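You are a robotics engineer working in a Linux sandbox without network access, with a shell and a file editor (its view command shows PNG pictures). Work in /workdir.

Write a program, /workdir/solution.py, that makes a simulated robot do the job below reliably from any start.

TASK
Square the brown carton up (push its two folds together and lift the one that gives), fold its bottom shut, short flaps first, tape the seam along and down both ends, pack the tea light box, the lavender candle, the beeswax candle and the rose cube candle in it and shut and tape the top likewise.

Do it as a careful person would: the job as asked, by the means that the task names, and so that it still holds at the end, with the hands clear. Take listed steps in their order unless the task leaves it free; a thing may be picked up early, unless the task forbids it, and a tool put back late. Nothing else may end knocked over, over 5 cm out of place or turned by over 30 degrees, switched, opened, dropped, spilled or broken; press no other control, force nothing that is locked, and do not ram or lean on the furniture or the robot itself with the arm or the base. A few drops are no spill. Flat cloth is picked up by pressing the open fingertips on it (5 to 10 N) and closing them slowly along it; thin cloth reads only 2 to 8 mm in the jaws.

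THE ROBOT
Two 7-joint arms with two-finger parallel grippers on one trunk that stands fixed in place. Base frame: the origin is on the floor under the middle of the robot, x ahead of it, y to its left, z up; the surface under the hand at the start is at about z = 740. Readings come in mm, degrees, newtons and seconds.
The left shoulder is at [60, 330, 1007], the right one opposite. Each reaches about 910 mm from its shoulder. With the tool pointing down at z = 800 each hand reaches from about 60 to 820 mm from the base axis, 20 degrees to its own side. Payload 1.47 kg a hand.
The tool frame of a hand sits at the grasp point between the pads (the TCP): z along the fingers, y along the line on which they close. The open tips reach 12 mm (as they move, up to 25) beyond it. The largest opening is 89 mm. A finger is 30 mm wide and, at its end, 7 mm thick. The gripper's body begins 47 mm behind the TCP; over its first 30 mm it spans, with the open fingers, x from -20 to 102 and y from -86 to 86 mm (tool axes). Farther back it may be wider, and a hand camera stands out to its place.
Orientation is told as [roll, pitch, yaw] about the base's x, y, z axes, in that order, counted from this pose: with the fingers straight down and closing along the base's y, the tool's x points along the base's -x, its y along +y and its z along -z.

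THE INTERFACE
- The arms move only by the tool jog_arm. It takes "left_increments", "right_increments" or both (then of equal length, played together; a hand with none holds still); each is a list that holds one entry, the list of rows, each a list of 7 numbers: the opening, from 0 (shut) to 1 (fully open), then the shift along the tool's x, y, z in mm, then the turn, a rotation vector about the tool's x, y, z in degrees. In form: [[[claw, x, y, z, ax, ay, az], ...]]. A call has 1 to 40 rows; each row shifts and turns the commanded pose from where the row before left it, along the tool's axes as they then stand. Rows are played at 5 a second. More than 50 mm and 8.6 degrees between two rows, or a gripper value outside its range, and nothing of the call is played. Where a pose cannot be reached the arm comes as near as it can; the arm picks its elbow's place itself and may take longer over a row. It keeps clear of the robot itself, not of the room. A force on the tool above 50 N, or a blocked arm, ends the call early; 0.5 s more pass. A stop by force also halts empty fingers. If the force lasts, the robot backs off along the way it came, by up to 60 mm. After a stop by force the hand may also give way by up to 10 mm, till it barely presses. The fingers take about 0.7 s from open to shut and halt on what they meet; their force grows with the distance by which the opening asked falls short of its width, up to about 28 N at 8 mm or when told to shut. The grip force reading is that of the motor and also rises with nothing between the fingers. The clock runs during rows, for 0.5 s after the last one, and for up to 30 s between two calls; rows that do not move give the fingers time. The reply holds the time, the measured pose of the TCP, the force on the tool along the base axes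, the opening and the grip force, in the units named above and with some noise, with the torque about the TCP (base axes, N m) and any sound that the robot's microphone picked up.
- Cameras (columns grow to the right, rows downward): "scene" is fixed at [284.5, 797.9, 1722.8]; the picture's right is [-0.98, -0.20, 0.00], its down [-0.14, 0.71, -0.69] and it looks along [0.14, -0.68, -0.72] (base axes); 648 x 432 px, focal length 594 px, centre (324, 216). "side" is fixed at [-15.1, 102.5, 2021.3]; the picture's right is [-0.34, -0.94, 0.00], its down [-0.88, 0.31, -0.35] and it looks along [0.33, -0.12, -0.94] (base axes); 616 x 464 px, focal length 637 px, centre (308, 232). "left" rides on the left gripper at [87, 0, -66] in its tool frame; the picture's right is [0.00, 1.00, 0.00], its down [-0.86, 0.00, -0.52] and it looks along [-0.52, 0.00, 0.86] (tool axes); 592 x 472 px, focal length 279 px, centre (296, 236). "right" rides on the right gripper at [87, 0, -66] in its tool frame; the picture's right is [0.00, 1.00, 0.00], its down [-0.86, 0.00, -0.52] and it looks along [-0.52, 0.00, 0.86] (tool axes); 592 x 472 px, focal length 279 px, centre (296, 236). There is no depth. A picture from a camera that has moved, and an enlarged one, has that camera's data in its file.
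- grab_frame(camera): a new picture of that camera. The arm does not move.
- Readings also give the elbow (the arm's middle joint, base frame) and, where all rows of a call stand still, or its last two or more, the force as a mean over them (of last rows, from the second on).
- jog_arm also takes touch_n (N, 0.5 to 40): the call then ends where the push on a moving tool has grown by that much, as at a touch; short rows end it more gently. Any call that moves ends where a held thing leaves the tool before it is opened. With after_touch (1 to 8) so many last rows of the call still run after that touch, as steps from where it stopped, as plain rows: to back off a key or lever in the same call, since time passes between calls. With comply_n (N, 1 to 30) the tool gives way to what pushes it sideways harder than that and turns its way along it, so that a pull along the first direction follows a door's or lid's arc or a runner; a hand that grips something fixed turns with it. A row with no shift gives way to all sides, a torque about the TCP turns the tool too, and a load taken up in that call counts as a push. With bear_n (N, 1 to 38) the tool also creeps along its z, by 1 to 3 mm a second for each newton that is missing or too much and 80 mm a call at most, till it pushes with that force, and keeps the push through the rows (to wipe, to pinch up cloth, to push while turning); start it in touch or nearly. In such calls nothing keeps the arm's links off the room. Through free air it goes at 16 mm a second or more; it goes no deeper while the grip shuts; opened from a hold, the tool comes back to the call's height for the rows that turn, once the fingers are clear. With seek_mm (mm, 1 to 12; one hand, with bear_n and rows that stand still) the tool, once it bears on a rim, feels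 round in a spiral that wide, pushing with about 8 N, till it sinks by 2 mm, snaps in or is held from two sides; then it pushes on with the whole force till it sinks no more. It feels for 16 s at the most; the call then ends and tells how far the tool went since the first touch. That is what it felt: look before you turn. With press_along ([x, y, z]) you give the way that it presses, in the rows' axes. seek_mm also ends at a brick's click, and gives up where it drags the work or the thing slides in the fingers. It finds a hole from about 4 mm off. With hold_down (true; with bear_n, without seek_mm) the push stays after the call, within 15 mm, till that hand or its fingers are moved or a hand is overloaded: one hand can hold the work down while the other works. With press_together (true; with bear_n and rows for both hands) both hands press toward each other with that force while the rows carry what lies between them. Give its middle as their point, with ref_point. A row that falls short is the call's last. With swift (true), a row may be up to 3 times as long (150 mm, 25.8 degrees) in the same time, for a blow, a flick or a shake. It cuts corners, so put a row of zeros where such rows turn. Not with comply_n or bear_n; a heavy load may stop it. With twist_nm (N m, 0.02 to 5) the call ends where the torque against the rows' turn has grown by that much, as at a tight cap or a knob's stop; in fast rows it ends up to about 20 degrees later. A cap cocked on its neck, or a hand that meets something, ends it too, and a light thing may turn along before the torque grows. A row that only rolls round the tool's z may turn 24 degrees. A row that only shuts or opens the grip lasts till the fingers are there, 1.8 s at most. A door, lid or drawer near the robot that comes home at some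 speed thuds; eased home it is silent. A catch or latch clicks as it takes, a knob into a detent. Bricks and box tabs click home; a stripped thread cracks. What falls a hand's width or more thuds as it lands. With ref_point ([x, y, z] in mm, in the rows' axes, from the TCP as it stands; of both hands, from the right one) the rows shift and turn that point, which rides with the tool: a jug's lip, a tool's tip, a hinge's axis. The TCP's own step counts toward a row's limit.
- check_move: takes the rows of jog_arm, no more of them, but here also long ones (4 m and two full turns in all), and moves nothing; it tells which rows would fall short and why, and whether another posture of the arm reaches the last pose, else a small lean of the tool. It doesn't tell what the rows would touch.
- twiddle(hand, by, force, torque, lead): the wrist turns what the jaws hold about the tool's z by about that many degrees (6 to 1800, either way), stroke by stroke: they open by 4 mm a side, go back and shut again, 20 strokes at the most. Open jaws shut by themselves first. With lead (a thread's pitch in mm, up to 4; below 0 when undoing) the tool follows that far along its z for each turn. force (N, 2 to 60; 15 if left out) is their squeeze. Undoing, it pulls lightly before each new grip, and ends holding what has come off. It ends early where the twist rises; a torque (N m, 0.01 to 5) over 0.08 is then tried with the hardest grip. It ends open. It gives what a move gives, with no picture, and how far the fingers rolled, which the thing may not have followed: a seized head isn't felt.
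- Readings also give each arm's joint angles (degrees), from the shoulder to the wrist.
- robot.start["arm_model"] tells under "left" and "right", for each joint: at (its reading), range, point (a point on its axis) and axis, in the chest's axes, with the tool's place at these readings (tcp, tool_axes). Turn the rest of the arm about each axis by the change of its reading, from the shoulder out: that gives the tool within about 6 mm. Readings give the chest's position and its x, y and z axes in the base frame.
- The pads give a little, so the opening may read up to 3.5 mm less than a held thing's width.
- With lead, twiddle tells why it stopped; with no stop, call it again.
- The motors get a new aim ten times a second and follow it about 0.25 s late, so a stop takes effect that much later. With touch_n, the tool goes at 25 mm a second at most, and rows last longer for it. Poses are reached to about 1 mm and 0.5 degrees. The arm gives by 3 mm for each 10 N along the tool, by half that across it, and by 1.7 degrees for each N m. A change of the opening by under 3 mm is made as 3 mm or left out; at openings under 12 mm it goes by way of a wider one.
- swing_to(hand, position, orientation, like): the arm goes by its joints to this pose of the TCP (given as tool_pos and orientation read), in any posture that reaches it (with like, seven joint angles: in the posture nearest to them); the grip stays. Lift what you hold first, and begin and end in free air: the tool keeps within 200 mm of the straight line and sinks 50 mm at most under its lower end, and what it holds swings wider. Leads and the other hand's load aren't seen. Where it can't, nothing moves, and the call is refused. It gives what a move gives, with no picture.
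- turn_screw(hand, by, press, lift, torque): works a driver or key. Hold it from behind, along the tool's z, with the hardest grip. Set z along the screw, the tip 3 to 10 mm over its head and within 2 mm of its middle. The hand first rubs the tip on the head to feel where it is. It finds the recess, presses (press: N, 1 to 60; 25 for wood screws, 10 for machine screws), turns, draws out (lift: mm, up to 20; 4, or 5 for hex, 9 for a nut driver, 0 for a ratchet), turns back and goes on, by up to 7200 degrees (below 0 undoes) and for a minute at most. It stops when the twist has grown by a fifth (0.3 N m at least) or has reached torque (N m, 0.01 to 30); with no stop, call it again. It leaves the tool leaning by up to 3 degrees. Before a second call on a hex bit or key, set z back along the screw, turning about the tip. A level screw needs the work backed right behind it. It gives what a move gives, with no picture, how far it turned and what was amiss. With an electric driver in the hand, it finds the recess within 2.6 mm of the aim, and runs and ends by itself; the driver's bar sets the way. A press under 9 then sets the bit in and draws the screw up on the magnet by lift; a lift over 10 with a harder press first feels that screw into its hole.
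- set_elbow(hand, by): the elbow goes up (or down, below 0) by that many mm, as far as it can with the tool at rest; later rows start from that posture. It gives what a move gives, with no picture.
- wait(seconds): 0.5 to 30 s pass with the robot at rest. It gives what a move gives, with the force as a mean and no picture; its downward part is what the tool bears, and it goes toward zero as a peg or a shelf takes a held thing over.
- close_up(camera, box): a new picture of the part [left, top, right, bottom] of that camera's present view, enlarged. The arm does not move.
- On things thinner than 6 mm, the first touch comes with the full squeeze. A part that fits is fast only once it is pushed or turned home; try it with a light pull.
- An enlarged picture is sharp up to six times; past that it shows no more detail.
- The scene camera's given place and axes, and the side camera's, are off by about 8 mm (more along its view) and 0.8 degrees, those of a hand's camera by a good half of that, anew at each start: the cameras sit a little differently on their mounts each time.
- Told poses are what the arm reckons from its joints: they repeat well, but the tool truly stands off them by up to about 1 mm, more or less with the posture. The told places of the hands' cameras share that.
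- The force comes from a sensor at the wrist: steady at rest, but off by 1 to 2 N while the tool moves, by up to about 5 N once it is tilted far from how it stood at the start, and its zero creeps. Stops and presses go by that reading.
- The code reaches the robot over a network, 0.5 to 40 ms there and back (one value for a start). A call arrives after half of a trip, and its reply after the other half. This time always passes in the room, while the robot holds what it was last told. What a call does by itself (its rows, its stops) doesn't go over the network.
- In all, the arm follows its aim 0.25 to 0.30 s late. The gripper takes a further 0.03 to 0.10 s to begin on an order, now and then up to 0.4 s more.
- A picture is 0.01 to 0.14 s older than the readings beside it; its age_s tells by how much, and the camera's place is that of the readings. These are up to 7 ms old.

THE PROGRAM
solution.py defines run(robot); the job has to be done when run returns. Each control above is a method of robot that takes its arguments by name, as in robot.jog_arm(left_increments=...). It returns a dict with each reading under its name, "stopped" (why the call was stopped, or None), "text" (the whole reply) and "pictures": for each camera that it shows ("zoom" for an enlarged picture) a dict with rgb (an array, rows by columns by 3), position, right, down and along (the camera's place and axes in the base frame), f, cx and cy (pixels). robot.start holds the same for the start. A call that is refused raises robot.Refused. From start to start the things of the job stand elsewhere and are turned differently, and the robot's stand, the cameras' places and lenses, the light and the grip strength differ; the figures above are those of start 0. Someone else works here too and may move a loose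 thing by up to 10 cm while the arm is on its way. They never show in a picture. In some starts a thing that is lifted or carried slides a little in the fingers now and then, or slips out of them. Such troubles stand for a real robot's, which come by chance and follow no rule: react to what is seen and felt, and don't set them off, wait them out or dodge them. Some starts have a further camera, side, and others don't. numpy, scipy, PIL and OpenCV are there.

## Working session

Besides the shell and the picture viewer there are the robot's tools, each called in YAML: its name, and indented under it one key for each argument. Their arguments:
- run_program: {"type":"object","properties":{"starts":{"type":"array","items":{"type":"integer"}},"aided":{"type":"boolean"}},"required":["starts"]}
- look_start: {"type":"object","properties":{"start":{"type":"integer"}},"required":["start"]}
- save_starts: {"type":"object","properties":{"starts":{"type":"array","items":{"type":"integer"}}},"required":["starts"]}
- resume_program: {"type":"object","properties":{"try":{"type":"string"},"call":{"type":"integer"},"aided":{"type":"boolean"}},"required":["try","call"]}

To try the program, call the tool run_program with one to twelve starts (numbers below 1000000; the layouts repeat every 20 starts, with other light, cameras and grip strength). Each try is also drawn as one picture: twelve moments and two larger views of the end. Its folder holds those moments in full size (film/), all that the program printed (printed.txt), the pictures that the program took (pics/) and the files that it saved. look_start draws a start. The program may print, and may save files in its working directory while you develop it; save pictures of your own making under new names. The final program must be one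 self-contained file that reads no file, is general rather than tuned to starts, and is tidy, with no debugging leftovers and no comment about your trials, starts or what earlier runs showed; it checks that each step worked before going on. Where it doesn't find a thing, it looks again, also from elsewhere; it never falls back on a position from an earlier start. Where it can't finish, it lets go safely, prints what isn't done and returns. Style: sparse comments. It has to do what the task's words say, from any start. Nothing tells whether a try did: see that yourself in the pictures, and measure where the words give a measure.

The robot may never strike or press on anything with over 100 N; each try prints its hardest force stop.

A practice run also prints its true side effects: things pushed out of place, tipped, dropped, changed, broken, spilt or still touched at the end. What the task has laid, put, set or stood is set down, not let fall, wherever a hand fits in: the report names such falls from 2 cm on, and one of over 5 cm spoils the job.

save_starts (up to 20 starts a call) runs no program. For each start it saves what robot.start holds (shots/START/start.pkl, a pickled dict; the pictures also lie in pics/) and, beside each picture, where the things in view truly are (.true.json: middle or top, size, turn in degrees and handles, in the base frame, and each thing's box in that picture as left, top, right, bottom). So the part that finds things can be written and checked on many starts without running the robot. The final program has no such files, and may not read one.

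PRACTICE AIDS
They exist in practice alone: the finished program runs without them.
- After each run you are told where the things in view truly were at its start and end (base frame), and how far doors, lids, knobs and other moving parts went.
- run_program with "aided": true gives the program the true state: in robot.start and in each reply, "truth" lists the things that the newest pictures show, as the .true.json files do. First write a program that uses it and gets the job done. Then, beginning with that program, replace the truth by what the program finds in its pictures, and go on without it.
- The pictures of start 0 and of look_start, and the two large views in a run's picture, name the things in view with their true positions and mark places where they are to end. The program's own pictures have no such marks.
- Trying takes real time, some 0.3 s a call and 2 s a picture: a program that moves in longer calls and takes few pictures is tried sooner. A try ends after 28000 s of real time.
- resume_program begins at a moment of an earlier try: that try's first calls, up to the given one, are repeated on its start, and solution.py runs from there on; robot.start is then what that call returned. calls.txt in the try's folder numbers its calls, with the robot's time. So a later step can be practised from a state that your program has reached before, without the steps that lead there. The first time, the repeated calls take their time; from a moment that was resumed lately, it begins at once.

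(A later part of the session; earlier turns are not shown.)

```bash
cd /workdir && cat src/30_bench.py
```

```text
# ---------------------------------------------------------------- moving about the table

STATION, HEADING = vec(490, -120, TABLE), -70.0
# Viewpoints of both hands: x, distance from the middle of the work, heading of the camera's side, tilt.
SURVEY = ((540, 155, 20, 0), (500, 250, 90, -31), (470, 155, 80, 0), (430, 155, 120, -10))
SEARCH = ((360, 340, 90, -20), (640, 340, 60, -20), (650, 170, 45, -15), (340, 180, 90, 0))
LIKE = 0.45


class Bench:
    """What lies on the table, and ways for the hands among it."""

    def __init__(self, robot):
        self.body = Body(robot)
        self.eyes = Eyes(self.body)
        self.box = Carton(STATION, HEADING)
        self.loose = {name: Thing(name, STATION, 0) for name in ("gun", *GOODS)}
        self.table = self.station = self.bed = self.gun_place = self.looked = None
        self.held, self.taken = {}, None

    def floor(self, p, R):
        """Lowest safe height of a travelling TCP."""
        if self.table is None:
            return HOME["left"][0][2]
        balls, radii = hand_balls(p, R, SPAN)
        heights = self.box.height() - 8 * np.maximum(self.box.gap(balls) - radii - 23, 0)
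        heights = np.maximum(heights, self.table.height(balls, radii))
        return TABLE + np.max(heights + radii + 28 - (balls - p)[:, 2])

    def laden(self, p, R):
        return self.floor(p, R) + 25

    def room(self, p, R, opening, but):
        """How near the hand comes to the things on the table."""
        balls, radii = hand_balls(p, R, opening)
        gaps = [thing.distance(balls) for thing in (self.box, *self.loose.values()) if thing is not but]
        gaps.append(self.table.gap("tall", balls) + 0.4 * (balls[:, 2] - TABLE))
        return np.min(gaps - radii)

    def push(self, *paths):
        stopped = self.body.push(*paths)
        for hand, width in list(self.held.items()):
            if self.body.opening(hand) < width - 2.5:
                del self.held[hand]
                raise Trouble(f"the {self.taken.name} has slipped out of the fingers")
        if stopped:
            raise Trouble(stopped)

    def travel(self, hand, p, R, opening=None):
        return self.body.path(hand).over(p, R, opening, self.floor)

    def both(self, *stages, speed=60.0):
        """Move both hands in step through stages, each a function of the hand."""
        paths = [self.body.path(hand) for hand in HANDS]
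        for stage in stages:
            goals = [stage(hand) for hand in HANDS]
            rows = max(path.count(*goal[:2], speed) for path, goal in zip(paths, goals))
            for path, goal in zip(paths, goals):
                path.to(*goal, speed=speed, rows=rows)
        self.push(*[path.rest(2) for path in paths])

    def tour(self, hand, *poses):
        """A path through these poses and home."""
        path = self.travel(hand, *poses[0])
        for pose in poses[1:]:
            path.to(*pose)
        return path.over(*HOME[hand], floor=self.floor)

    def park(self, *hands):
        away = [hand for hand in hands if np.linalg.norm(self.body.aim[hand][0] - HOME[hand][0]) > 5]
        if away:
            self.push(*[self.travel(hand, *HOME[hand]).rest(1) for hand in away])

    def gather(self, *stages, lookout=None):
        """Ready both arms for these stages, look at the carton and go to the first stage."""
        body, lookout = self.body, lookout or self.overlook

        def tour(hand):
            return self.tour(hand, *[stage(hand) for stage in (lookout, *stages)])

        cramped = [hand for hand in HANDS if not body.at_ease(tour(hand))]
        self.park(*cramped)
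        for hand in cramped:
            body.limber([tour(hand)])
        if self.looked is not body.last:
            self.inspect(15, lookout)
        if self.intruders():
            raise Trouble("something lies in the way")
        self.push(*[self.travel(hand, *stages[0](hand)).rest(2) for hand in HANDS])
        body.tare(*HANDS)

    def grasp(self, hand, thing, pose, width, squeeze):
        """Look at a thing from above and take it in the hand; the pose is a function of where it lies."""
        body, (p, R) = self.body, pose(thing)
        self.push(self.travel(hand, p + Z * 90, R, max(width + 18, 50)).rest(2))
        p, R = pose(thing.adopt(self.follow(thing, [self.eyes.view(hand)], 15)))
        self.push(body.path(hand).to(p + Z * 40, R, speed=120).rest(1))
        if self.touch_down(hand, 5, p) > 4:
            raise Trouble(f"the fingers do not get round the {thing.name}")
        self.push(body.path(hand).rest(5, width - squeeze))
        if abs(body.opening(hand) - width - 1) > 3.5:
            self.push(body.path(hand).rest(4, width + 25))
            raise Trouble(f"the {thing.name} is not between the fingers")
        self.held[hand], self.taken = width, thing
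        self.push(body.path(hand).by(Z * 15, speed=30).by(Z * 55, speed=80).rest(1))

    def touch_down(self, hand, force, *points, beyond=0.0):
        """Lower a hand through points until it is stopped for good; returns how far above the last one that is."""
        body, height = self.body, np.inf
        body.tare(hand)
        for _ in range(6):
            before, path = height, body.path(hand)
            for point in points:
                if point[2] + beyond < path.p[2]:
                    path.to(point + Z * beyond, speed=25)
            touched = body.play(path.to(points[-1] - Z * beyond, speed=9), touch_n=force)
            height = body.pose(hand)[0][2] - points[-1][2]
            note(f"touch {bool(touched)} {height:.1f} {body.force(hand)}", touched and height > 3)
            if not touched or height < 3 or before - height < 1.5:
                break
        return height

    def release(self, hand, opening):
        body = self.body
        self.push(body.path(hand).to(body.pose(hand)[0], speed=20))
        del self.held[hand]
        self.push(body.path(hand).rest(4, opening).by(-body.aim[hand][1][:, 2] * 25, speed=30).by(Z * 30, speed=80))

    def bear(self, hand, direction, force, give):
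        """Creep along a direction until the hand presses with that force."""
        body = self.body
        for _ in range(7):
            missing = force + body.force(hand) @ direction
            if abs(missing) < 0.12 * force:
                return
            self.push(body.path(hand).by(direction * np.clip(missing * give, -5, 5), speed=12).rest(2))
        raise Trouble("the carton does not bear the hand")

    # ------------------------------------------------------------ looking

    def scan(self, viewpoints):
        views = []
        for x, y, yaw, tilt in viewpoints:
            paths = []
            for hand in HANDS:
                side = level(yaw * SIDE[hand])
                paths.append(self.travel(hand, vec(x, y * SIDE[hand] - 130, TABLE + 310), leaning(side, side, tilt), SPAN))
            self.push(*[path.rest(2) for path in paths])
            views += [self.eyes.view(hand) for hand in HANDS]
        return views

    def survey(self, *things):
        """Look the table over for these things, from further places if need be; returns the pictures."""
        for hand in HANDS:
            self.body.unwind(hand)
        views = self.scan(SURVEY)
        if self.table is None:
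            self.eyes.calibrate(views)
        missing = [thing for thing in things if not self.pick_out(thing, views)]
        if missing:
            views += self.scan(SEARCH)
        for thing in missing:
            if not self.pick_out(thing, views):
                raise Trouble(f"the {thing.name} is not found")
        return views

    def pick_out(self, thing, views):
        found = thing.but()
        score = discover(found, views)
        note(f"found {thing.name} {score:.2f} {error(found)}")
        if score > LIKE:
            self.update(thing, found)
        return score > LIKE

    def take_stock(self):
        """Find the carton and all that is still loose."""
        body, things = self.body, (self.box, *self.loose.values())
        if self.table is None:
            self.push(*[body.path(hand).by(Z * max(0, TABLE + 330 - body.aim[hand][0][2])).rest(1) for hand in HANDS])
            self.table = Table(self.survey(*things), things)
            self.gun_place = self.loose["gun"].but()
            self.station = self.choose_station()
        else:
            self.park(*HANDS)
            self.survey(*things)
        self.taken = None
        if self.box.shear < 45:
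            self.bed = self.choose_bed()

    def overlook(self, hand):
        out = -self.box.u * SIDE[hand]
        return self.box.p + out * 170 + Z * (self.box.height() + 110), leaning(out, out, 15), SPAN

    def inspect(self, slack=40, lookout=None):
        """Look at the carton from either end and bring its pose up to date; returns the pictures."""
        self.push(*[self.travel(hand, *(lookout or self.overlook)(hand)).rest(2) for hand in HANDS])
        views = [self.eyes.view(hand) for hand in HANDS]
        self.box.adopt(self.follow(self.box, views, slack))
        self.looked = self.body.last
        for thing in self.loose.values():
            found = thing.but()
            if likeness(thing, views) < 0.35 and fit(found, views, 112, 42) > LIKE + 0.08 and found.apart(thing) > 12:
                note(f"NOTICED {thing.name} {found.apart(thing):.0f} {error(found)}")
                self.update(thing, found)
        return views

    def update(self, thing, found):
        if thing.name == "gun" and thing is not self.taken and found.apart(thing) > 25:
            self.gun_place = found.but()
        thing.adopt(found)

    @staticmethod
    def follow(thing, views, slack):
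        """The thing as these pictures show it, near where it was."""
        found = thing.but()
        score = fit(found, views, 24, 12)
        note(f"see {thing.name} {score:.2f} {found.apart(thing):.0f} {error(found)}")
        if score < LIKE or found.apart(thing) > slack:
            raise Trouble(f"the {thing.name} is not where it was")
        return found

    # ------------------------------------------------------------ finding room

    def choose_station(self):
        """The place for the carton that is easy to reach and has the most room."""
        def cost(station):
            base, flaps = (station.but(shear=90, pitch=pitch).outline() for pitch in (-90, 0))
            hands = np.array([station.at(u, 180) for u in (-120, -60, 0, 120)])
            short = [25 - self.table.gap("edge", base).min(), 20 - self.table.gap("clutter", flaps).min(),
                     10 - self.table.gap("tall", hands).min()]
            crowd = sum(200 if name == "gun" else 12 for name, thing in self.loose.items()
                        if self.work_gap(station, name, thing.outline()).min() == 0)
            return 4 * np.maximum(short, 0).sum() + crowd + np.sum(((station.p - STATION)[:2] / (8, 14)) ** 2)

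        return min((Carton(STATION + (x, y, 0), HEADING) for x in range(-30, 61, 10) for y in range(-90, 71, 10)), key=cost)

    def choose_bed(self):
        """Where to square the carton: where it lies, unless the hands have no room or reach there."""
        def cost(bed):
            left, right = (np.linalg.norm([bed.at(u, 0) - (60, 330 * side, TABLE) for u in us], axis=1)
                           for us, side in (((-313, -130), 1), ((200, 0), -1)))
            tips, rim = np.array([bed.at(-175, 0), bed.at(185, 35), bed.at(185, -35)]), bed.outline()
            short = [240 - left[0], 278 - right[0], left[1] - 640, right[1] - 640, 20 - self.table.gap("edge", tips).min(),
                     25 - self.table.gap("clutter", tips).min(), 70 - self.table.gap("tall", tips).min()]
            if bed.apart(self.box):
                short += [8, 10 - self.table.gap("clutter", rim).min()]
            gun = self.loose["gun"]
            crowd = sum(12 for thing in self.loose.values() if self.bed_gap(bed, thing.outline()).min() == 0)
            return 8 * np.maximum(short, 0).sum() + crowd + 6 * (self.bed_gap(bed, gun.outline()) == 0).sum() + bed.apart(self.box) / 2

        return min((self.box.but(p=self.box.p + (x, y, 0), yaw=self.box.yaw + spin)
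                    for x in range(-80, 81, 20) for y in range(-80, 81, 20) for spin in (-16, -8, 0, 8, 16)), key=cost)

    @staticmethod
    def bed_gap(bed, points):
        lanes = Solid((-180, 0, 0), (70, 100, 0)), Solid((180, 0, 0), (54, 140, 0)), Solid((0, 0, 0), (332, 244, 0))
        return np.min([lane.distance(bed.local(points), 2) for lane in lanes], 0)

    @staticmethod
    def work_gap(station, name, points):
        return Solid(np.zeros(3), (370, 250, 0) if name == "gun" else (330, 336, 0)).distance(station.local(points), 2)

    def keep_out(self, name, points):
        """Distance of points of a loose thing from where the hands and the carton have to go."""
        gaps = [self.work_gap(self.station, name, points), np.maximum(self.box.gap(points) - 6, 0)]
        if name == "gun":
            gaps.append(np.maximum(np.linalg.norm(points[..., :2] - (60, -330), axis=-1) - 285, 0))
        if self.box.shear < 45:
            gaps.append(self.bed_gap(self.bed, points))
        return np.min(gaps, 0)

    def intruders(self):
        return [thing for name, thing in self.loose.items() if self.keep_out(name, thing.outline()).min() == 0]

    def free_spot(self, thing, *hands):
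        """The thing as it would lie at the nearest place that is out of the way and handy for these hands."""
        shifts = (GRID[::2, ::2] - thing.p).reshape(-1, 1, 3)
        shifts = shifts[np.linalg.norm(shifts[:, 0], axis=1) < (160 if thing.name == "gun" else 450)]
        points, gun = thing.outline() + shifts, thing.name == "gun"
        others = np.min([other.gap(points) for other in (self.box, *self.loose.values()) if other is not thing], 0)
        gaps = [self.keep_out(thing.name, points), others] + [self.table.gap(kind, points) for kind in ("edge", "clutter", "tall")]
        gaps = np.min(gaps, 2).T
        least, wanted = ((6, 8, -40, 15, 20), (12, 20, 0, 30, 50)) if gun else ((8, 15, 8, 20, 35), (18, 40, 25, 40, 80))
        reaches = cdist(thing.p + shifts[:, 0], [(60, 330 * SIDE[hand], TABLE) for hand in hands])
        stretch = np.abs(reaches - 490).max(1) - 160
        cost = np.linalg.norm(shifts[:, 0], axis=1) + 3 * np.maximum(wanted - gaps, 0).sum(1) + 2 * np.maximum(stretch, 0)
        cost[(gaps < least).any(1) | (reaches.max(1) > 770 - 85 * len(hands))] = np.inf
        if np.isinf(cost.min()):
            raise Trouble(f"there is no room for the {thing.name}")
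        return thing.but(p=thing.p + shifts[cost.argmin(), 0])
```

```bash
cd /workdir && sed -n 1,330p src/40_job.py
```

```text
# ---------------------------------------------------------------- the job

# Heights of the left and right fingertips at the two folds, counted from the creases, in the order that they are tried.
KEYS = ((0.4, 0.4), (-0.4, 1.0), (1.2, 0.0), (-1.1, 1.6))
# Place in the carton (along, across) and the hand's roll and tilt there. The ends are filled first, while there is room.
SLOTS = {"tea": (-66, 8, 26, 12), "rose": (67, -22, -26, 5), "lavender": (0, 30, 0, 20), "beeswax": (0, -31, 0, 4)}
# Marks of the roller: along the seam, above the top, and the gun's lean.
TAIL = 45.0
TAPING = ((-145, 95, -10), (-132, -TAIL, -10), (-110, -TAIL, -10), (-110, 12, -10), (-35, 12, 0), (40, 12, 20),
          (40, 12, 52), (110, 12, 52), (110, -TAIL, 52), (110, -TAIL, 35), (122, 20, 45))
WAY_BACK = ((100, 28, 45), (41, 28, 45), (40, 28, 20), (-35, 50, 0), TAPING[0])


class Job(Bench):
    def __init__(self, robot):
        super().__init__(robot)
        self.gun_grip, self.keys, self.pressure, self.ends = GUN_GRIP, list(KEYS), 1.0, 1

    def steps(self):
        def shut(end):
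            return [(f"fold the {end}'s short flaps", self.fold_short), (f"fold the {end}'s long flaps", self.fold_long),
                    (f"tape the {end}", self.tape)]

        return [("square the carton up", self.square), ("turn its bottom up", lambda: self.turn_over(-90)),
                *shut("bottom"), ("turn it upright", lambda: self.turn_over(-270)), ("open its top wide", self.spread_long),
                *[(f"pack the {name}", functools.partial(self.pack, name)) for name in SLOTS],
                *shut("top"), ("put the tape gun back", self.finish)]

    def attempt(self, step):
        """Do a step, taking stock anew after each mishap; returns whether it is done."""
        for mishaps in range(5):
            try:
                if mishaps or self.table is None:
                    self.take_stock()
                self.make_room()
                step()
                return True
            except (Trouble, self.body.robot.Refused) as trouble:
                print("Trouble:", trouble)
                if self.held:
                    break
        return False

    def give_up(self):
        """Set down whatever is still held and take the hands away, as far as the arms allow."""
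        for hand in HANDS:
            try:
                if hand in self.held:
                    self.touch_down(hand, 3, vec(*self.body.aim[hand][0][:2], TABLE + 20))
                    self.release(hand, SPAN)
                self.park(hand)
            except (Trouble, self.body.robot.Refused) as trouble:
                print("Trouble:", trouble)

    def make_room(self):
        """Move loose things out of the way, and a squared carton to where it is worked on."""
        for thing in self.intruders():
            if thing.name == "gun":
                self.shift_gun(self.free_spot(thing, "right"))
            else:
                self.shift_good(self.free_spot(thing, "left"))
        if self.box.shear > 45 and self.box.apart(self.station) > 25:
            self.handle(self.box.but().adopt(self.station))

    # ------------------------------------------------------------ squaring

    def feel_table(self, hand):
        """Lower the fingertips onto the table; returns how much higher it reads than expected."""
        body = self.body
        start = body.aim[hand][0]
        if not body.play(body.path(hand).by(-Z * 14, speed=5), touch_n=2.0):
            raise Trouble("the table is not felt")
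        p, R = body.pose(hand)
        rise = p[2] - against(Z * TABLE, Z, R, body.opening(hand))[0][2]
        if rise > 3:
            raise Trouble("a fingertip has come down on something")
        self.push(body.path(hand).to(start, speed=30).rest(1))
        body.tare(hand)
        return rise

    def slide_flat(self, goal):
        """Slide the flat carton along under the fingertips of both hands."""
        box = self.box

        def press(f, height):
            def stage(hand):
                out = -level(box.yaw + f * (goal.yaw - box.yaw)) * SIDE[hand]
                return against(box.p + f * (goal.p - box.p) + out * 80 + Z * height, Z, leaning(out, out, 8), 60.0)
            return stage

        self.gather(press(0, 25), press(1, 10))
        height = 13
        while sum(self.body.force(hand)[2] for hand in HANDS) < 14 and height > 4:
            height -= 1.5
            self.both(press(0, height), speed=15)
        note(f"slide {height} {self.body.force('left')} {self.body.force('right')}")
        self.both(*[press(f, height) for f in (0.25, 0.5, 0.75, 1)], speed=25)
        self.both(press(1, 30), speed=25)
        self.bed = box.adopt(goal).but()

    def square(self):
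        """Stop the left fold with one hand, and with the other lead the right one up and over, so that it stays."""
        body, box = self.body, self.box
        if box.shear > 45:
            return
        if box.apart(self.bed) > 15:
            self.slide_flat(self.bed)

        def fold(angle):
            return box.at(np.interp(angle, [30, 80], [0, 65]) - LONG - SHORT, 0)

        def mark(hand, angle):
            u = box.u
            if hand == "right":
                R = leaning(u, u, 6)
                point = fold(angle) + u * 2 * LONG + Z * CARD + 2 * SHORT * (u * cos(angle) + Z * sin(angle))
                return point - R @ vec(-15, 0, tip(60)), R, 60.0
            tilt = np.clip(angle - 48, 5, 50)
            R = leaning(box.v, -u, tilt)
            point = fold(angle) - u * CARD * sin(angle) + Z * max(CARD, 1 + 14 * sin(tilt))
            return point - 7 * (u * cos(tilt) + Z * sin(tilt)) - R[:, 2] * tip(0), R, 0.0

        def beside(gap, *rises):
            def stage(hand):
                p, R, opening = mark(hand, 2)
                return p - box.u * SIDE[hand] * gap + Z * rises[HANDS.index(hand)], R, opening
            return stage

        def lag(hand, angle):
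            return (body.pose(hand)[0] - mark(hand, angle)[0]) @ box.u

        def swing(start, end, force, hands=HANDS):
            """Lead the lifted fold round its hinge with a thrust along the rising wall; returns the slack between the hands."""
            along = box.u * cos(start) + Z * sin(start)
            extra = np.clip((force - body.force("right") @ along) * np.interp(start, [20, 80], [0.55, 0.35]), -12, 12)
            paths = [body.path(hand) for hand in hands]
            for path in paths:
                before = path.p - mark(path.hand, start)[0]
                if path.hand == "right":
                    after = turn(box.v, start - end) @ before - along * extra
                else:
                    after = before * max(cos(end), 0.2) / max(cos(start), 0.2) + box.u * extra * cos(start)
                for f in np.linspace(0.2, 1, 5):
                    p, R, _ = mark(path.hand, start + f * (end - start))
                    path.row(p + f * after + (1 - f) * before, R)
            self.push(*[path.rest(2) for path in paths])
            note(f"sq {end} F={body.force('right') @ (box.u * cos(end) + Z * sin(end)):.1f} du={lag('right', end) - lag('left', end):.1f} dz={(body.pose('right')[0] - mark('right', end)[0])[2]:.1f} {(body.pose('left')[0] - mark('left', end)[0])[2]:.1f} {state()}")
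            return lag("right", end) - lag("left", end)

        self.gather(beside(7, 70, 70), *[functools.partial(mark, angle=a) for a in (2, 50, 97)], lookout=beside(7, 150, 150))
        self.both(beside(7, 5, 2))
        body.tare(*HANDS)
        rises = [self.feel_table(hand) + key for hand, key in zip(HANDS, self.keys[0])]
        self.both(beside(7, *rises), beside(-5, *rises), speed=15)
        note(f"folds {np.array(rises)} {lag('left', 2):.1f} {lag('right', 2):.1f}")
        if abs(lag("right", 2) - lag("left", 2)) > 6:
            self.both(beside(10, *rises))
            raise Trouble("the folds are not felt")
        box.place(box.at(lag("left", 2), 0), box.yaw)

        tight = swing(2, 2, 24)
        swing(2, 8, 24)
        swing(8, 14, 22)
        if swing(14, 22, 18) > tight + 3:
            swing(22, 22, 30)
            if swing(22, 30, 30) > tight + 5:
                swing(30, 16, 14)
                swing(16, 2, 8)
                self.both(beside(10, *rises), speed=20)
                self.keys.append(self.keys.pop(0))
                raise Trouble("the fold does not give")
            swing(30, 30, 12)
        else:
            swing(22, 30, 11)
        for angle in range(30, 90, 10):
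            swing(angle, angle + 10, 10 if angle < 70 else 12)
        swing(90, 97, 12)
        swing(97, 97, 12)
        self.push(body.path("left").by(-box.u * 12, speed=10).by(-box.u * 110 + Z * 90))
        for step in ((97, 104, 9), (104, 111, 7), (111, 118, 5), (118, 125, 4), (125, 133, 4)):
            swing(*step, ["right"])
        body.wait(10)
        path = body.path("right")
        ahead = path.p - mark("right", 133)[0]
        for back in range(1, 44):
            path.row(mark("right", 133 - back)[0] + ahead + Z * back / 10)
        self.push(path.by(Z * 50))
        box.place(fold(90) + box.u * (LONG - 15), box.yaw).shear = 90
        measure_shear(box, self.inspect(60))
        note(f"squared {box.shear} {error(box)} {state()}")

    # ------------------------------------------------------------ handling the box with both hands

    def handle(self, goal):
        """Take the box between its end walls, turn it about its length as far as the goal is, and set it down there."""
        body, box = self.body, self.box
        pitches, top = ((0, 0), box.waist() + 70) if goal.pitch == box.pitch else ((50, -40), 150)
        count = int(max((pitches[0] - pitches[1]) / 5, abs(goal.yaw - box.yaw) / 4, 2))

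        def hold(f, height, gap):
            def stage(hand):
                u = level(box.yaw + f * (goal.yaw - box.yaw))
                out, pitch = -u * SIDE[hand], turn(u, pitches[0] + f * (pitches[1] - pitches[0]))
                point = box.p + f * (goal.p - box.p) + Z * height + out * (LONG + CARD + gap) - pitch @ Z * 15 * sin(22)
                return against(point, out, pitch @ leaning(out, out, 22), 60.0)
            return stage

        def carry(gap):
            return [hold(f, top, gap) for f in np.linspace(0, 1, count + 1)] + [hold(1, goal.waist() + 12, gap)]

        def squeeze():
            return (body.force("right") - body.force("left")) @ unit(body.aim["right"][0] - body.aim["left"][0]) / 2

        def set_down(f, height, gap):
            self.both(hold(f, height, gap), speed=20)
            self.both(hold(f, height, 3), speed=10)
            self.both(hold(f, height, 18), hold(f, height + 20, 30))

        start, gap = box.waist(), -1.5
        self.gather(hold(0, start + 20, 30), hold(0, start, 0), *carry(0), hold(1, goal.waist(), -3),
                    hold(1, goal.waist() + 20, 30))
        self.both(hold(0, start, 18), speed=100)
        wanted = 5 + 0.7 * sum(name not in self.loose for name in GOODS)
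        try:
            self.both(hold(0, start, gap), speed=25)
            while squeeze() < wanted:
                gap -= min(2.5, 0.45 * (wanted + 2 - squeeze()))
                if gap < -11:
                    raise Trouble("the carton is not felt between the hands")
                self.both(hold(0, start, gap), speed=25)
            note(f"squeeze {gap:.1f} {squeeze():.1f} {state()}")
            self.both(*carry(gap), speed=80)
        except Trouble:
            p, R = body.aim["right"]
            stages = carry(gap)[:-1]
            misses = [np.linalg.norm(stage("right")[0] - p) + 300 * np.abs(stage("right")[1] - R).max() for stage in stages]
            self.both(*stages[np.argmin(misses)::-1], hold(0, start + 12, gap))
            set_down(0, start, gap)
            raise
        note(f"carried {squeeze():.1f} {state()}")
        set_down(1, goal.waist(), gap)
        self.box = goal
        self.inspect()

    def turn_over(self, pitch):
        while self.box.pitch > pitch:
            self.handle(self.box.but(pitch=self.box.pitch - 90).adopt(self.station))

    # ------------------------------------------------------------ flaps

    def check_flaps(self, which, expected, low, high):
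        """Look at these upper flaps after bending them; returns their angles."""
        box = self.box
        setattr(box, box.upper_end(), tuple(expected if k in which else a for k, a in enumerate(box.upper_flaps())))
        angles = measure_flaps(box, self.inspect(), which, low, high)
        note(f"flaps {angles} {state(True)}")
        return angles

    def fold_short(self):
        box = self.box

        def press(angle, gap=0.0):
            def stage(hand):
                out = -box.u * SIDE[hand]
                normal = out * cos(angle) + Z * sin(angle)
                lever = np.interp(angle, [0, 30, 68, 100], [50, 42, 38, 44])
                point = box.p + out * LONG + Z * (box.rim() - 4) + lever * (Z * cos(angle) - out * sin(angle))
                return against(point + normal * (CARD + gap), normal, leaning(out, out, 22), 0.0)
            return stage

        self.gather(press(0, 28), press(135))
        self.both(*[press(a) for a in (0, 5, 10, 15)], speed=25)
        self.both(*[press(a) for a in range(20, 156, 5)])
        note(f"short {state(True)}")
        self.body.wait(12)
        self.both(*[press(a) for a in range(150, 60, -6)], press(60, 30))
        box.shear = 90
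        self.check_flaps((1, 3), 90, 0, 112)

    def at_long_flaps(self, across, above, facing, splay=0.4):
        """Stage with a fingertip's corner on either side of the box, placed from the flap's hinge."""
        box = self.box

        def stage(hand):
            out, aside = box.v * SIDE[hand], -box.u * SIDE[hand]
            R = leaning(aside, unit(aside + splay * out), 43)
            corner = vec(15, 7 * facing * np.sign(out @ R[:, 1]), tip(0))
            return box.p + out * (SHORT + across) + Z * (box.rim() + above) - R @ corner, R, 0.0
        return stage

    def spread_long(self):
        def press(angle, gap=0.0):
            lever = np.interp(angle, [0, 60], [52, 46])
            return self.at_long_flaps(lever * sin(angle) - gap * cos(angle), lever * cos(angle) + gap * sin(angle) + 2, 1)

        self.gather(self.at_long_flaps(-22, 87, 1), press(0, 22), press(128))
        self.both(press(0, 22))
        self.both(*[press(a) for a in (0, 5, 10, 15)], speed=25)
        self.both(*[press(a) for a in range(20, 129, 6)])
        note(f"spread {state(True)}")
        self.body.wait(8)
        self.both(*[press(a) for a in range(120, 30, -10)], press(35, 30))
        self.check_flaps((0, 2), -74, -100, 0)

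    def fold_long(self):
        def press(angle, gap=0.0):
            if angle < 0:
                return self.at_long_flaps(CARD + gap - FLAP * sin(angle), FLAP * cos(angle) - 18, -1, 0.4 + 0.3 * sin(angle))
            lever, off = np.interp(angle, [0, 70], [47, 43]), CARD + gap
            return self.at_long_flaps(off * cos(angle) - lever * sin(angle), lever * cos(angle) + off * sin(angle), -1)

        start = -90 if min(self.box.upper_flaps()) < -15 else 0
        self.gather(press(start, 25 + start / 7), press(0), press(90))
        self.both(*[press(a) for a in range(start, 16, 5)], speed=25)
        self.both(*[press(a) for a in range(20, 91, 5)])
        note(f"long {state(True)}")
        self.body.wait(8)
        self.both(*[press(a) for a in range(80, 10, -10)], press(20, 30))
        self.check_flaps((0, 2), 38, -30, 80)

    def beside_seam(self, height):
        box = self.box
        R = tool_axes(box.u * 0.58 - box.v * 0.5 - Z * 0.64, box.u)
        corner = vec(*(np.sign(-R[2, :2]) * (15, 7)), tip(0))
        return box.at(-70, 58, box.rim() + height) - R @ corner, R, 0.0

    def hold_shut(self):
        """With a finger of the left hand on each long flap, shut them and hold the box down."""
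```

```bash
cd /workdir && sed -n 331,620p src/40_job.py; cat src/80_dev.py
```

```text
        body, box = self.body, self.box
        R = leaning(box.u, -box.u, 30)

        def press(angle, gap=0.0):
            opening = min(SPAN, 2 * (SHORT - 48 * sin(angle) + CARD * cos(angle)))
            return against(box.at(-50, 0, box.rim() + 48 * cos(angle) + CARD * sin(angle) + gap), Z, R, opening)

        body.limber([self.tour("left", press(30, 30), press(90), self.beside_seam(0))])
        self.push(self.travel("left", *press(30, 70)).rest(2))
        self.follow(box, [self.eyes.view("left")], 12)
        self.push(body.path("left").to(*press(30, 30)).rest(1))
        body.tare("left")
        path = body.path("left")
        for angle in range(30, 91, 4):
            path.to(*press(angle), speed=50)
        self.push(path.by(-Z * 3).rest(2))
        self.bear("left", -Z, 22, 0.35)
        note(f"held {body.pose('left')[0] - press(90)[0]} {state(True)}")
        if abs(body.pose("left")[0][2] - press(90)[0][2]) > 9:
            raise Trouble("the long flaps do not lie flat")

    def hold_aside(self):
        """Make way for the roller and hold the box down beside the seam."""
        body = self.body
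        self.push(body.path("left").by(Z * 15, speed=20).by(Z * 15).to(*self.beside_seam(27)).by(-Z * 15).rest(2))
        body.tare("left")
        self.push(body.path("left").by(-Z * 13, speed=20).rest(2))
        self.bear("left", -Z, 22, 0.45)

    # ------------------------------------------------------------ the tape gun

    def gun_hold(self, place):
        at, R = self.gun_grip
        return place.p + place.axes @ at, place.axes @ R

    def check_gun(self):
        self.gun_grip = gun_grip(self.eyes.view("right"), *self.body.pose("right"), self.gun_grip)
        note(f"   true grip {gun_true(self)}")

    def take_gun(self, grip, onward):
        gun, self.gun_grip = self.loose["gun"], grip
        p, R = self.gun_hold(gun)
        self.park(*HANDS)
        self.body.limber([self.tour("right", (p + Z * 100, R), (p, R), (p + Z * 70, R), (onward, R))])
        self.grasp("right", gun, self.gun_hold, 21, 21)

    def put_gun(self, place):
        body = self.body
        p, R = self.gun_hold(place)
        self.push(body.path("right").to(p + Z * 70, R, speed=120).rest(2))
        self.check_gun()
        p, R = self.gun_hold(place)
        self.push(body.path("right").to(p + Z * 22, R, speed=60).rest(1))
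        height = self.touch_down("right", 3, p, beyond=7)
        self.release("right", 50)
        self.loose["gun"].adopt(place)
        self.taken = None
        note(f"gun down {height:.1f} {error(place)}")

    def shift_gun(self, place):
        self.take_gun((GUN_GRIP[0], leaning(X, -X, 12)), place.at(*GUN_GRIP[0]))
        self.put_gun(place)

    def gun_pose(self, along, rise, lean):
        """Pose of the right hand that puts the roller at a mark."""
        box = self.box
        nose = box.u * sin(lean) - Z * cos(lean)
        axes = np.column_stack([nose, np.cross(-box.v, nose), -box.v])
        at, R = self.gun_grip
        return box.at(-along, 0, box.rim() + CARD / 2 + rise) + axes @ (at - ROLLER), axes @ R, 0.0

    def roller_mark(self):
        box, (p, R), (at, held) = self.box, self.body.pose("right"), self.gun_grip
        axes = R @ held.T
        u, _, z = box.local(p + axes @ (ROLLER - at))
        return vec(-u, z - box.rim() - CARD / 2, heading((-axes[2, 0], axes[:, 0] @ box.u)))

    def gun_room(self, postures):
        """How near the carried gun comes to the carton, the table and the robot in these postures."""
        p, R, joints, _ = self.body.chain["right"].forward(postures)
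        balls = p[:, None] + (GUN_BALLS[:, :3] - GUN_GRIP[0]) @ GUN_GRIP[1] @ R.transpose(0, 2, 1)
        arm = np.concatenate([np.linspace(joints[:, i], joints[:, k], 6, axis=1) for i, k in ((1, 3), (3, 5))], 1)
        gaps = [np.linalg.norm(balls[:, :, None] - arm[:, None], axis=3).min(2) - 65,
                np.maximum(balls[..., 0] - 170, balls[..., 2] - 1100),
                np.maximum(self.box.gap(balls), balls[..., 2] - TABLE - self.box.height()),
                balls[..., 2] - TABLE - self.table.height(balls, GUN_BALLS[:, 3])]
        return np.min(gaps - GUN_BALLS[:, 3])

    def taping_posture(self):
        """The posture to tape from that has the most play and is safe to get to."""
        chain, now = self.body.chain["right"], self.body.joints("right")
        path = Path("right", *self.gun_pose(*TAPING[0]))
        starts = chain.postures(path.p, path.R)
        for mark in TAPING:
            path.to(*self.gun_pose(*mark))
        margins = np.minimum(chain.rehearse(starts.copy(), path.rows), [self.gun_room(np.linspace(now, q, 20)) for q in starts])
        if not len(starts) or margins.max() < 0:
            raise Trouble("the tape gun cannot be brought to the carton")
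        best = np.argmax(np.where(margins < 0, -np.inf, margins - np.abs(starts - now).max(1) / 20))
        note(f"glide {now} {starts[best]} {margins[best]:.0f}")
        return starts[best]

    def roll(self, *marks, speed=35.0):
        path = self.body.path("right")
        for mark in marks:
            path.to(*self.gun_pose(*mark), speed=speed)
        self.push(path.rest(2))
        note(f"  {np.array(marks[-1])} {self.roller_mark()} F {-self.body.force('right') @ self.box.u:.1f} {self.body.force('right')[2]:.1f} {self.body.last.get('heard') or ''}")

    def lay(self, toward, force, *marks):
        """Roll through marks on one face of the box, pressing with that force; returns the last one as commanded."""
        direction, force = -self.box.u * toward[0] + Z * toward[1], force * self.pressure
        offset = np.zeros(3)
        for mark in marks:
            give = 1.25 if toward[0] else np.interp(mark[2], [0, 52], [0.38, 0.6])
            for _ in range(8):
                self.roll(mark + offset, speed=30)
                missing = force + self.body.force("right") @ direction
                if toward[0]:
                    offset[1] = np.clip(offset[1] + mark[1] - self.roller_mark()[1], -6, 6)
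                if abs(missing) < 0.15 * force:
                    break
                offset[:2] += vec(*toward) * np.clip(missing * give, -5, 5)
            else:
                raise Trouble("the roller does not meet the carton")
        return marks[-1] + offset

    def run_seam(self):
        """Roll the tape up one end, along the top and down the other end, and cut it there."""
        body = self.body
        self.roll((-132, -TAIL, -10), speed=90)
        self.check_gun()
        body.tare("right")
        wall = self.lay((1, 0), 5.5, (-108, -TAIL, -10), (-108, -28, -10), (-108, -10, -10))[0]
        self.roll((wall - 2, 0, -10), (wall - 2, 12, -10), (wall, 17, -10), (wall + 10, 17, -10), speed=20)
        rise = self.lay((0, -1), 8, (wall + 14, 10, -10), (-35, 10, 0))[1]
        self.hold_aside()
        rise = self.lay((0, -1), 8, (-35, rise, 0), (0, rise, 10), (40, rise, 20))[1]
        self.roll(*[(40, rise + 8, lean) for lean in range(20, 53, 4)], speed=70)
        self.check_gun()
        body.tare("right")
        rise = self.lay((0, -1), 7, (40, 9, 52), (65, 9, 52), (90, 9, 52))[1]
        sag = self.roller_mark()[1] - 12
        self.roll((103, rise, 52), (107, rise - 4, 52), (107, sag - 12, 52), speed=20)
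        wall, depth, _ = self.lay((-1, 0), 5.5, *[(103, sag - depth, 52) for depth in (16, 30, TAIL)])
        body.heard.clear()
        for lean in range(43, 33, -3):
            if "snap" not in body.heard:
                self.roll((wall, depth, lean))

    def lift_off(self):
        """Take the gun and the left hand off the box, from wherever they are."""
        along, rise, lean = self.roller_mark()
        if abs(along) > LONG and rise < 15:
            along, lean = np.sign(along) * max(abs(along), 122), 45 if along > 0 else lean
            self.roll((along, rise, lean))
        way = [(along, max(rise, 15 if along > LONG else 28), lean)] + [mark for mark in WAY_BACK[:-1] if mark[0] < along]
        self.roll(*way[:2], speed=70)
        self.push(self.body.path("left").by(Z * 12, speed=15).by(Z * 15 + self.box.v * 10))
        self.roll(*way[2:], TAPING[0], speed=140)
        self.park("left")

    def tape(self):
        body, box, gun = self.body, self.box, self.loose["gun"]
        aloft = vec(np.clip(gun.at(48, 0)[0], 540, 620), min(gun.at(48, 0)[1], -420), TABLE + 370)
        self.take_gun(GUN_GRIP, aloft)
        self.push(body.path("right").to(aloft, speed=120).rest(2))
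        posture = body.joints("right")
        try:
            body.glide("right", self.taping_posture())
            try:
                self.check_gun()
                self.hold_shut()
                self.run_seam()
                setattr(box, box.upper_end(), (90, 90, 90, 90))
            finally:
                self.lift_off()
        finally:
            body.glide("right", posture)
            if self.held:
                self.put_gun(gun.but())
        bare = bare_seam(box, self.inspect())
        note(f"bare {bare} {state(True)}")

    # ------------------------------------------------------------ the goods

    def convey(self, good, tilt, way_down, leeway):
        """Take a good and set it down along way_down(grip), where grip gives the hand's pose on a good; returns the hand."""
        body, width = self.body, GOODS[good.name][1]

        def holding(place, spin):
            R = leaning(level(place.yaw + spin), -level(place.yaw + spin), tilt)
            return place.at(0, 0, 25) - R[:, 2] * (tip(width) - 8), R

        def errand(hand, grip):
            (p, R), (points, turned) = grip(good), way_down(grip)
            path = self.travel(hand, p + Z * 90, R).to(p).over(points[0], turned, floor=self.laden)
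            return path.to(points[-1]).over(*HOME[hand], floor=self.floor)

        def room(grip):
            points, R = way_down(grip)
            poses = [grip(good)] + [(points[-1], R)] * bool(self.box.gap(points[-1]))
            return min(12, *[self.room(*pose, width + 18, good) for pose in poses])

        def deliver(points, R, leeway):
            self.push(body.path(hand).over(points[0], R, floor=self.laden, speed=160).rest(2))
            if not self.box.gap(points[-1]):
                self.follow(self.box, [self.eyes.view(hand)], 10)
            self.push(body.path(hand).to(points[1], speed=120).rest(1))
            height = self.touch_down(hand, 2.5, *points[2:], beyond=6)
            note(f"down {good.name} {height:.1f} {body.opening(hand)}")
            if height > leeway:
                raise Trouble(f"the {good.name} does not go down into its place")
            self.release(hand, width + 9)
            self.push(body.path(hand).by(Z * (points[0] - body.aim[hand][0]), speed=120).rest(2))

        grips = [functools.partial(holding, spin=spin) for spin in range(0, 360, good.period or 30)]
        rooms = [room(grip) for grip in grips]
        grips = sorted((grip for grip, gap in zip(grips, rooms) if gap > min(max(rooms) - 3, 5)), key=lambda grip: -grip(good)[1][0, 0])
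        options = list(itertools.product(HANDS, grips))
        self.park(*HANDS)
        hand, grip = options[body.limber(errand(*option) for option in options)]
        if good.p[1] * SIDE[hand] < -30:
            self.push(body.path("left" if hand == "right" else "right").by(Y * (good.p[1] - 30 * SIDE[hand])))
        self.grasp(hand, good, grip, width, 4)
        p, R = grip(good)
        try:
            deliver(*way_down(grip), leeway)
        except Trouble:
            if self.held:
                deliver([p + Z * 90, p + Z * 35, p], R, np.inf)
            raise
        return hand

    def shift_good(self, place):
        def way_down(grip):
            p, R = grip(place)
            return [p + Z * 90, p + Z * 35, p], R

        good = self.loose[place.name]
        hand = self.convey(good, 0, way_down, 25)
        good.adopt(self.follow(place, [self.eyes.view(hand)], 25))

    def pack(self, name):
        box, good = self.box, self.loose[name]
        along, across, roll, tilt = SLOTS[name]
        if len(self.loose) > len(GOODS):
            tea, rose = (np.linalg.norm(self.loose[name].p[:2] - (60, -330)) for name in ("tea", "rose"))
            self.ends = 1 if tea < rose else -1
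        along, roll = along * self.ends, roll * self.ends
        slot = good.but(p=box.at(along, across), yaw=box.yaw + 90)
        inward, rolled = box.u * np.sign(roll), turn(box.v, roll)
        edge = slot.p + inward * GOODS[name][1] / 2

        def way_down(grip):
            p, R = grip(slot, spin=0)
            put = edge + rolled @ (p - edge) + Z * CARD * (2 if roll else 1)
            return [put + inward * 10 + Z * rise for rise in (190, 120, 12)] + [put], rolled @ R

        if (np.abs(box.local(good.p))[:2] > (LONG, SHORT)).any():
            try:
                hand = self.convey(good, tilt, way_down, 20)
            except OutOfReach:
                self.shift_good(self.free_spot(good, *HANDS))
                raise
            self.follow(slot, [self.eyes.view(hand)], 40)
        del self.loose[name]

    def finish(self):
        gun, home = self.loose["gun"], self.gun_place
        places = [home.but(p=home.p + f * (gun.p - home.p)) for f in np.linspace(0, 1, 21)]
        place = next((place for place in places if self.box.gap(place.outline()).min() > 6
                      and self.room(*self.gun_hold(place), 50, gun) > 4), gun)
        if place.apart(gun) > 15:
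            self.shift_gun(place)
        self.park(*HANDS)


def run(robot):
    job = Job(robot)
    steps = job.steps()
    for k, (_, step) in enumerate(steps):
        if not job.attempt(step):
            job.give_up()
            print("Not done:", "; ".join(name for name, _ in steps[k:]))
            return
    print("The carton is packed and taped.")


# ---------------------------------------------------------------- DEV
import pickle,builtins,time,zlib,base64,traceback
from PIL import Image
np.set_printoptions(precision=1, suppress=True, linewidth=260)
class D: T={}; fresh=set(); calls=0; t=0.0; job=None; n=0; said={}; t0=time.time()
def print(*a,**k):
    with open('log.txt','a') as f: builtins.print(*a,file=f,**k)
def note(text,show=True):
    if show: print(f'{D.t:4.0f}',text)
NAMES={'tea':'tea light box','lavender':'lavender candle','beeswax':'beeswax candle','rose':'rose cube candle','gun':'red tape gun','carton':'brown carton'}
class Spy:
    def __init__(s,robot):
        s.r=robot; s.Refused=robot.Refused; s.start=dict(robot.start); s.start.setdefault('arm_model',MODEL); s.see(s.start)
    def see(s,rep):
        D.t=rep.get('time',D.t)
        if 'truth' not in rep: return
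        new={t['name']:t for t in rep['truth']}
        for k,n in NAMES.items():
            if n in new and n in D.T and D.job:
                d=np.linalg.norm(vec(*new[n]['centre'])-D.T[n]['centre']); j=D.job
                if d>12 and not (j.held and j.taken.name==k) and not (k=='carton' and any(f.name in('handle','square') for f in traceback.extract_stack()) and not any(f.name=='gather' for f in traceback.extract_stack())):
                    r=rep if 'time' in rep else j.body.last
                    note(f"!!JUMP {k} {d:.0f} {D.T[n]['centre']}->{new[n]['centre']} yaw {D.T[n]['yaw']}->{new[n]['yaw']} fresh={n in D.fresh} call {D.calls} dist {[(int(np.linalg.norm(vec(*q[h+'_tool_pos'])-D.T[n]['centre']))) for q in (j.body.last,r) for h in HANDS]} {[f.name for f in traceback.extract_stack()][-9:-4]}")
        D.T.update(new); D.fresh=set(new)
    def __getattr__(s,name):
        def call(**k):
            D.calls+=1; rep=getattr(s.r,name)(**k); s.see(rep); st=rep.get('stopped')
            if st and 'as was asked' not in st: note(f'STOP {name} {st[:120]}','left the tool' not in st or D.job.held)
            h=set(re.findall(r'\w+',rep.get('heard') or ''))-{'rip','snap'}
            if h: note(f'HEARD {h}')
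            return rep
        return call
def true_thing(x):
    t=D.T.get(NAMES[x.name])
    if not t: return None
    y=x.but(p=t['centre'],yaw=t['yaw'])
    if x.name=='gun': y.place(y.at(-93.3,-16.8),y.yaw)
    if x.name=='carton':
        y.place(y.p,x.yaw+x.twist(y)); y.place(y.p-y.axes@x.solids()[0].middle,y.yaw)
    return y
def error(x):
    y=true_thing(x)
    if y is None: return f'at {x.p[:2].round()} {x.yaw:.0f}'
    return f"err {(x.p-y.p)[:2]} {y.twist(x):.1f}"+('' if NAMES[x.name] in D.fresh else ' stale')+(f" tilt {D.T[NAMES[x.name]]['tilt']}" if x.name!='carton' and D.T[NAMES[x.name]]['tilt']>2 else '')
def state(flaps=False):
    s=''
    if 'brown carton' in D.T:
        c=D.T['brown carton']; s+=f"C{[int(v) for v in c['centre']]} y{c['yaw']:.0f} t{c['tilt']} "
    for n,v in sorted(D.T.items()):
        if n.startswith('brown carton ') and 'now' in v and n in D.fresh:
            w=n.split()[2:]
            if (w[1]==D.job.box.upper_end() and flaps) or (w[1]=='wall' and (not flaps or abs(v['now']-90)>2)): s+=w[0][0].upper()+w[1][0]+f"={v['now']:.0f} "
    return s
def gun_true(j):
    if 'red tape gun' not in D.fresh: return ''
    g=D.T['red tape gun']; p,R=j.body.pose('right'); at,A=j.gun_grip; G=R@A.T
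    return f"resid {G.T@(vec(*g['centre'])-p)+at-(93.3,16.8,29)} {[G.T@(vec(*h)-p)+at-(0,0,29) for h in g.get('handles',[])]}"
_view=Eyes.view
def _saved(self,hand):
    rep=self.body.robot.grab_frame(camera=hand); v=_view(self,hand,rep); D.n+=1; b=self.body; j=D.job
    pic=dict(rep['pictures'][hand]); where=[f.name for f in traceback.extract_stack() if hasattr(Job,f.name) and f.name!='attempt']
    name=f"v{D.n:03d}_{where[0]}_{where[-1]}_{hand}" if where else f'v{D.n:03d}_{hand}'
    Image.fromarray(pic.pop('rgb')).save(name+'.png')
    with open('views.pkl','ab') as f: pickle.dump(dict(name=name,hand=hand,pic=pic,poses=[(*b.pose(h),b.opening(h)) for h in HANDS],mount=self.mount[hand],wood=self.wood[hand],T=dict(D.T),fresh=D.fresh,box=dict(vars(j.box)),t=D.t),f)
    return v
Eyes.view=_saved
def freeze(j,k):
    st=dict(k=k,box=vars(j.box),loose={n:vars(t) for n,t in j.loose.items()},station=vars(j.station),gun_place=vars(j.gun_place),
            maps={n:m.astype(np.int16) for n,m in j.table.maps.items()},mount=j.eyes.mount,wood=j.eyes.wood,calls=D.calls,ends=j.ends)
    pickle.dump(st,open(f'state{k}.pkl','wb'))
def thaw(j,st):
    vars(j.box).update(st['box']); j.station=j.box.but(**st['station']); j.gun_place=j.loose['gun'].but(**st['gun_place'])
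    j.loose={n:j.loose[n].but(**v) for n,v in st['loose'].items()}; j.table=Table.__new__(Table); j.table.maps=st['maps']
    j.eyes.mount,j.eyes.wood=st['mount'],st['wood']; D.calls=st['calls']; j.ends=st.get('ends',1); return st['k']
def run(robot):
    j=D.job=Job(Spy(robot)); first=thaw(j,pickle.loads(zlib.decompress(base64.b64decode(STATE)))) if STATE else 0
    try:
        if not STATE:
            j.take_stock(); freeze(j,0); note(f'station {j.station.p[:2]} box {j.box.p[:2]} {j.box.yaw:.0f}')
        for k,(name,step) in list(enumerate(j.steps()))[first:LAST+1]:
            fresh=j.looked is j.body.last; j.body.wait()
            if fresh: j.looked=j.body.last
            freeze(j,k); note(f'#### {k} {name} (call {D.calls}, real {time.time()-D.t0:.0f})')
            if not j.attempt(step):
                j.give_up(); note(f'GAVE UP {name}'); builtins.print('GAVE UP',name); break
        else: j.park(*HANDS)
    except Exception as e:
        note(f'CRASH {e!r} {[(f.name,f.lineno) for f in traceback.extract_tb(e.__traceback__)]}'); builtins.print('CRASH')
    j.body.wait(); note(f'END {state(True)} real {time.time()-D.t0:.0f} cpu {time.process_time():.0f}')
```

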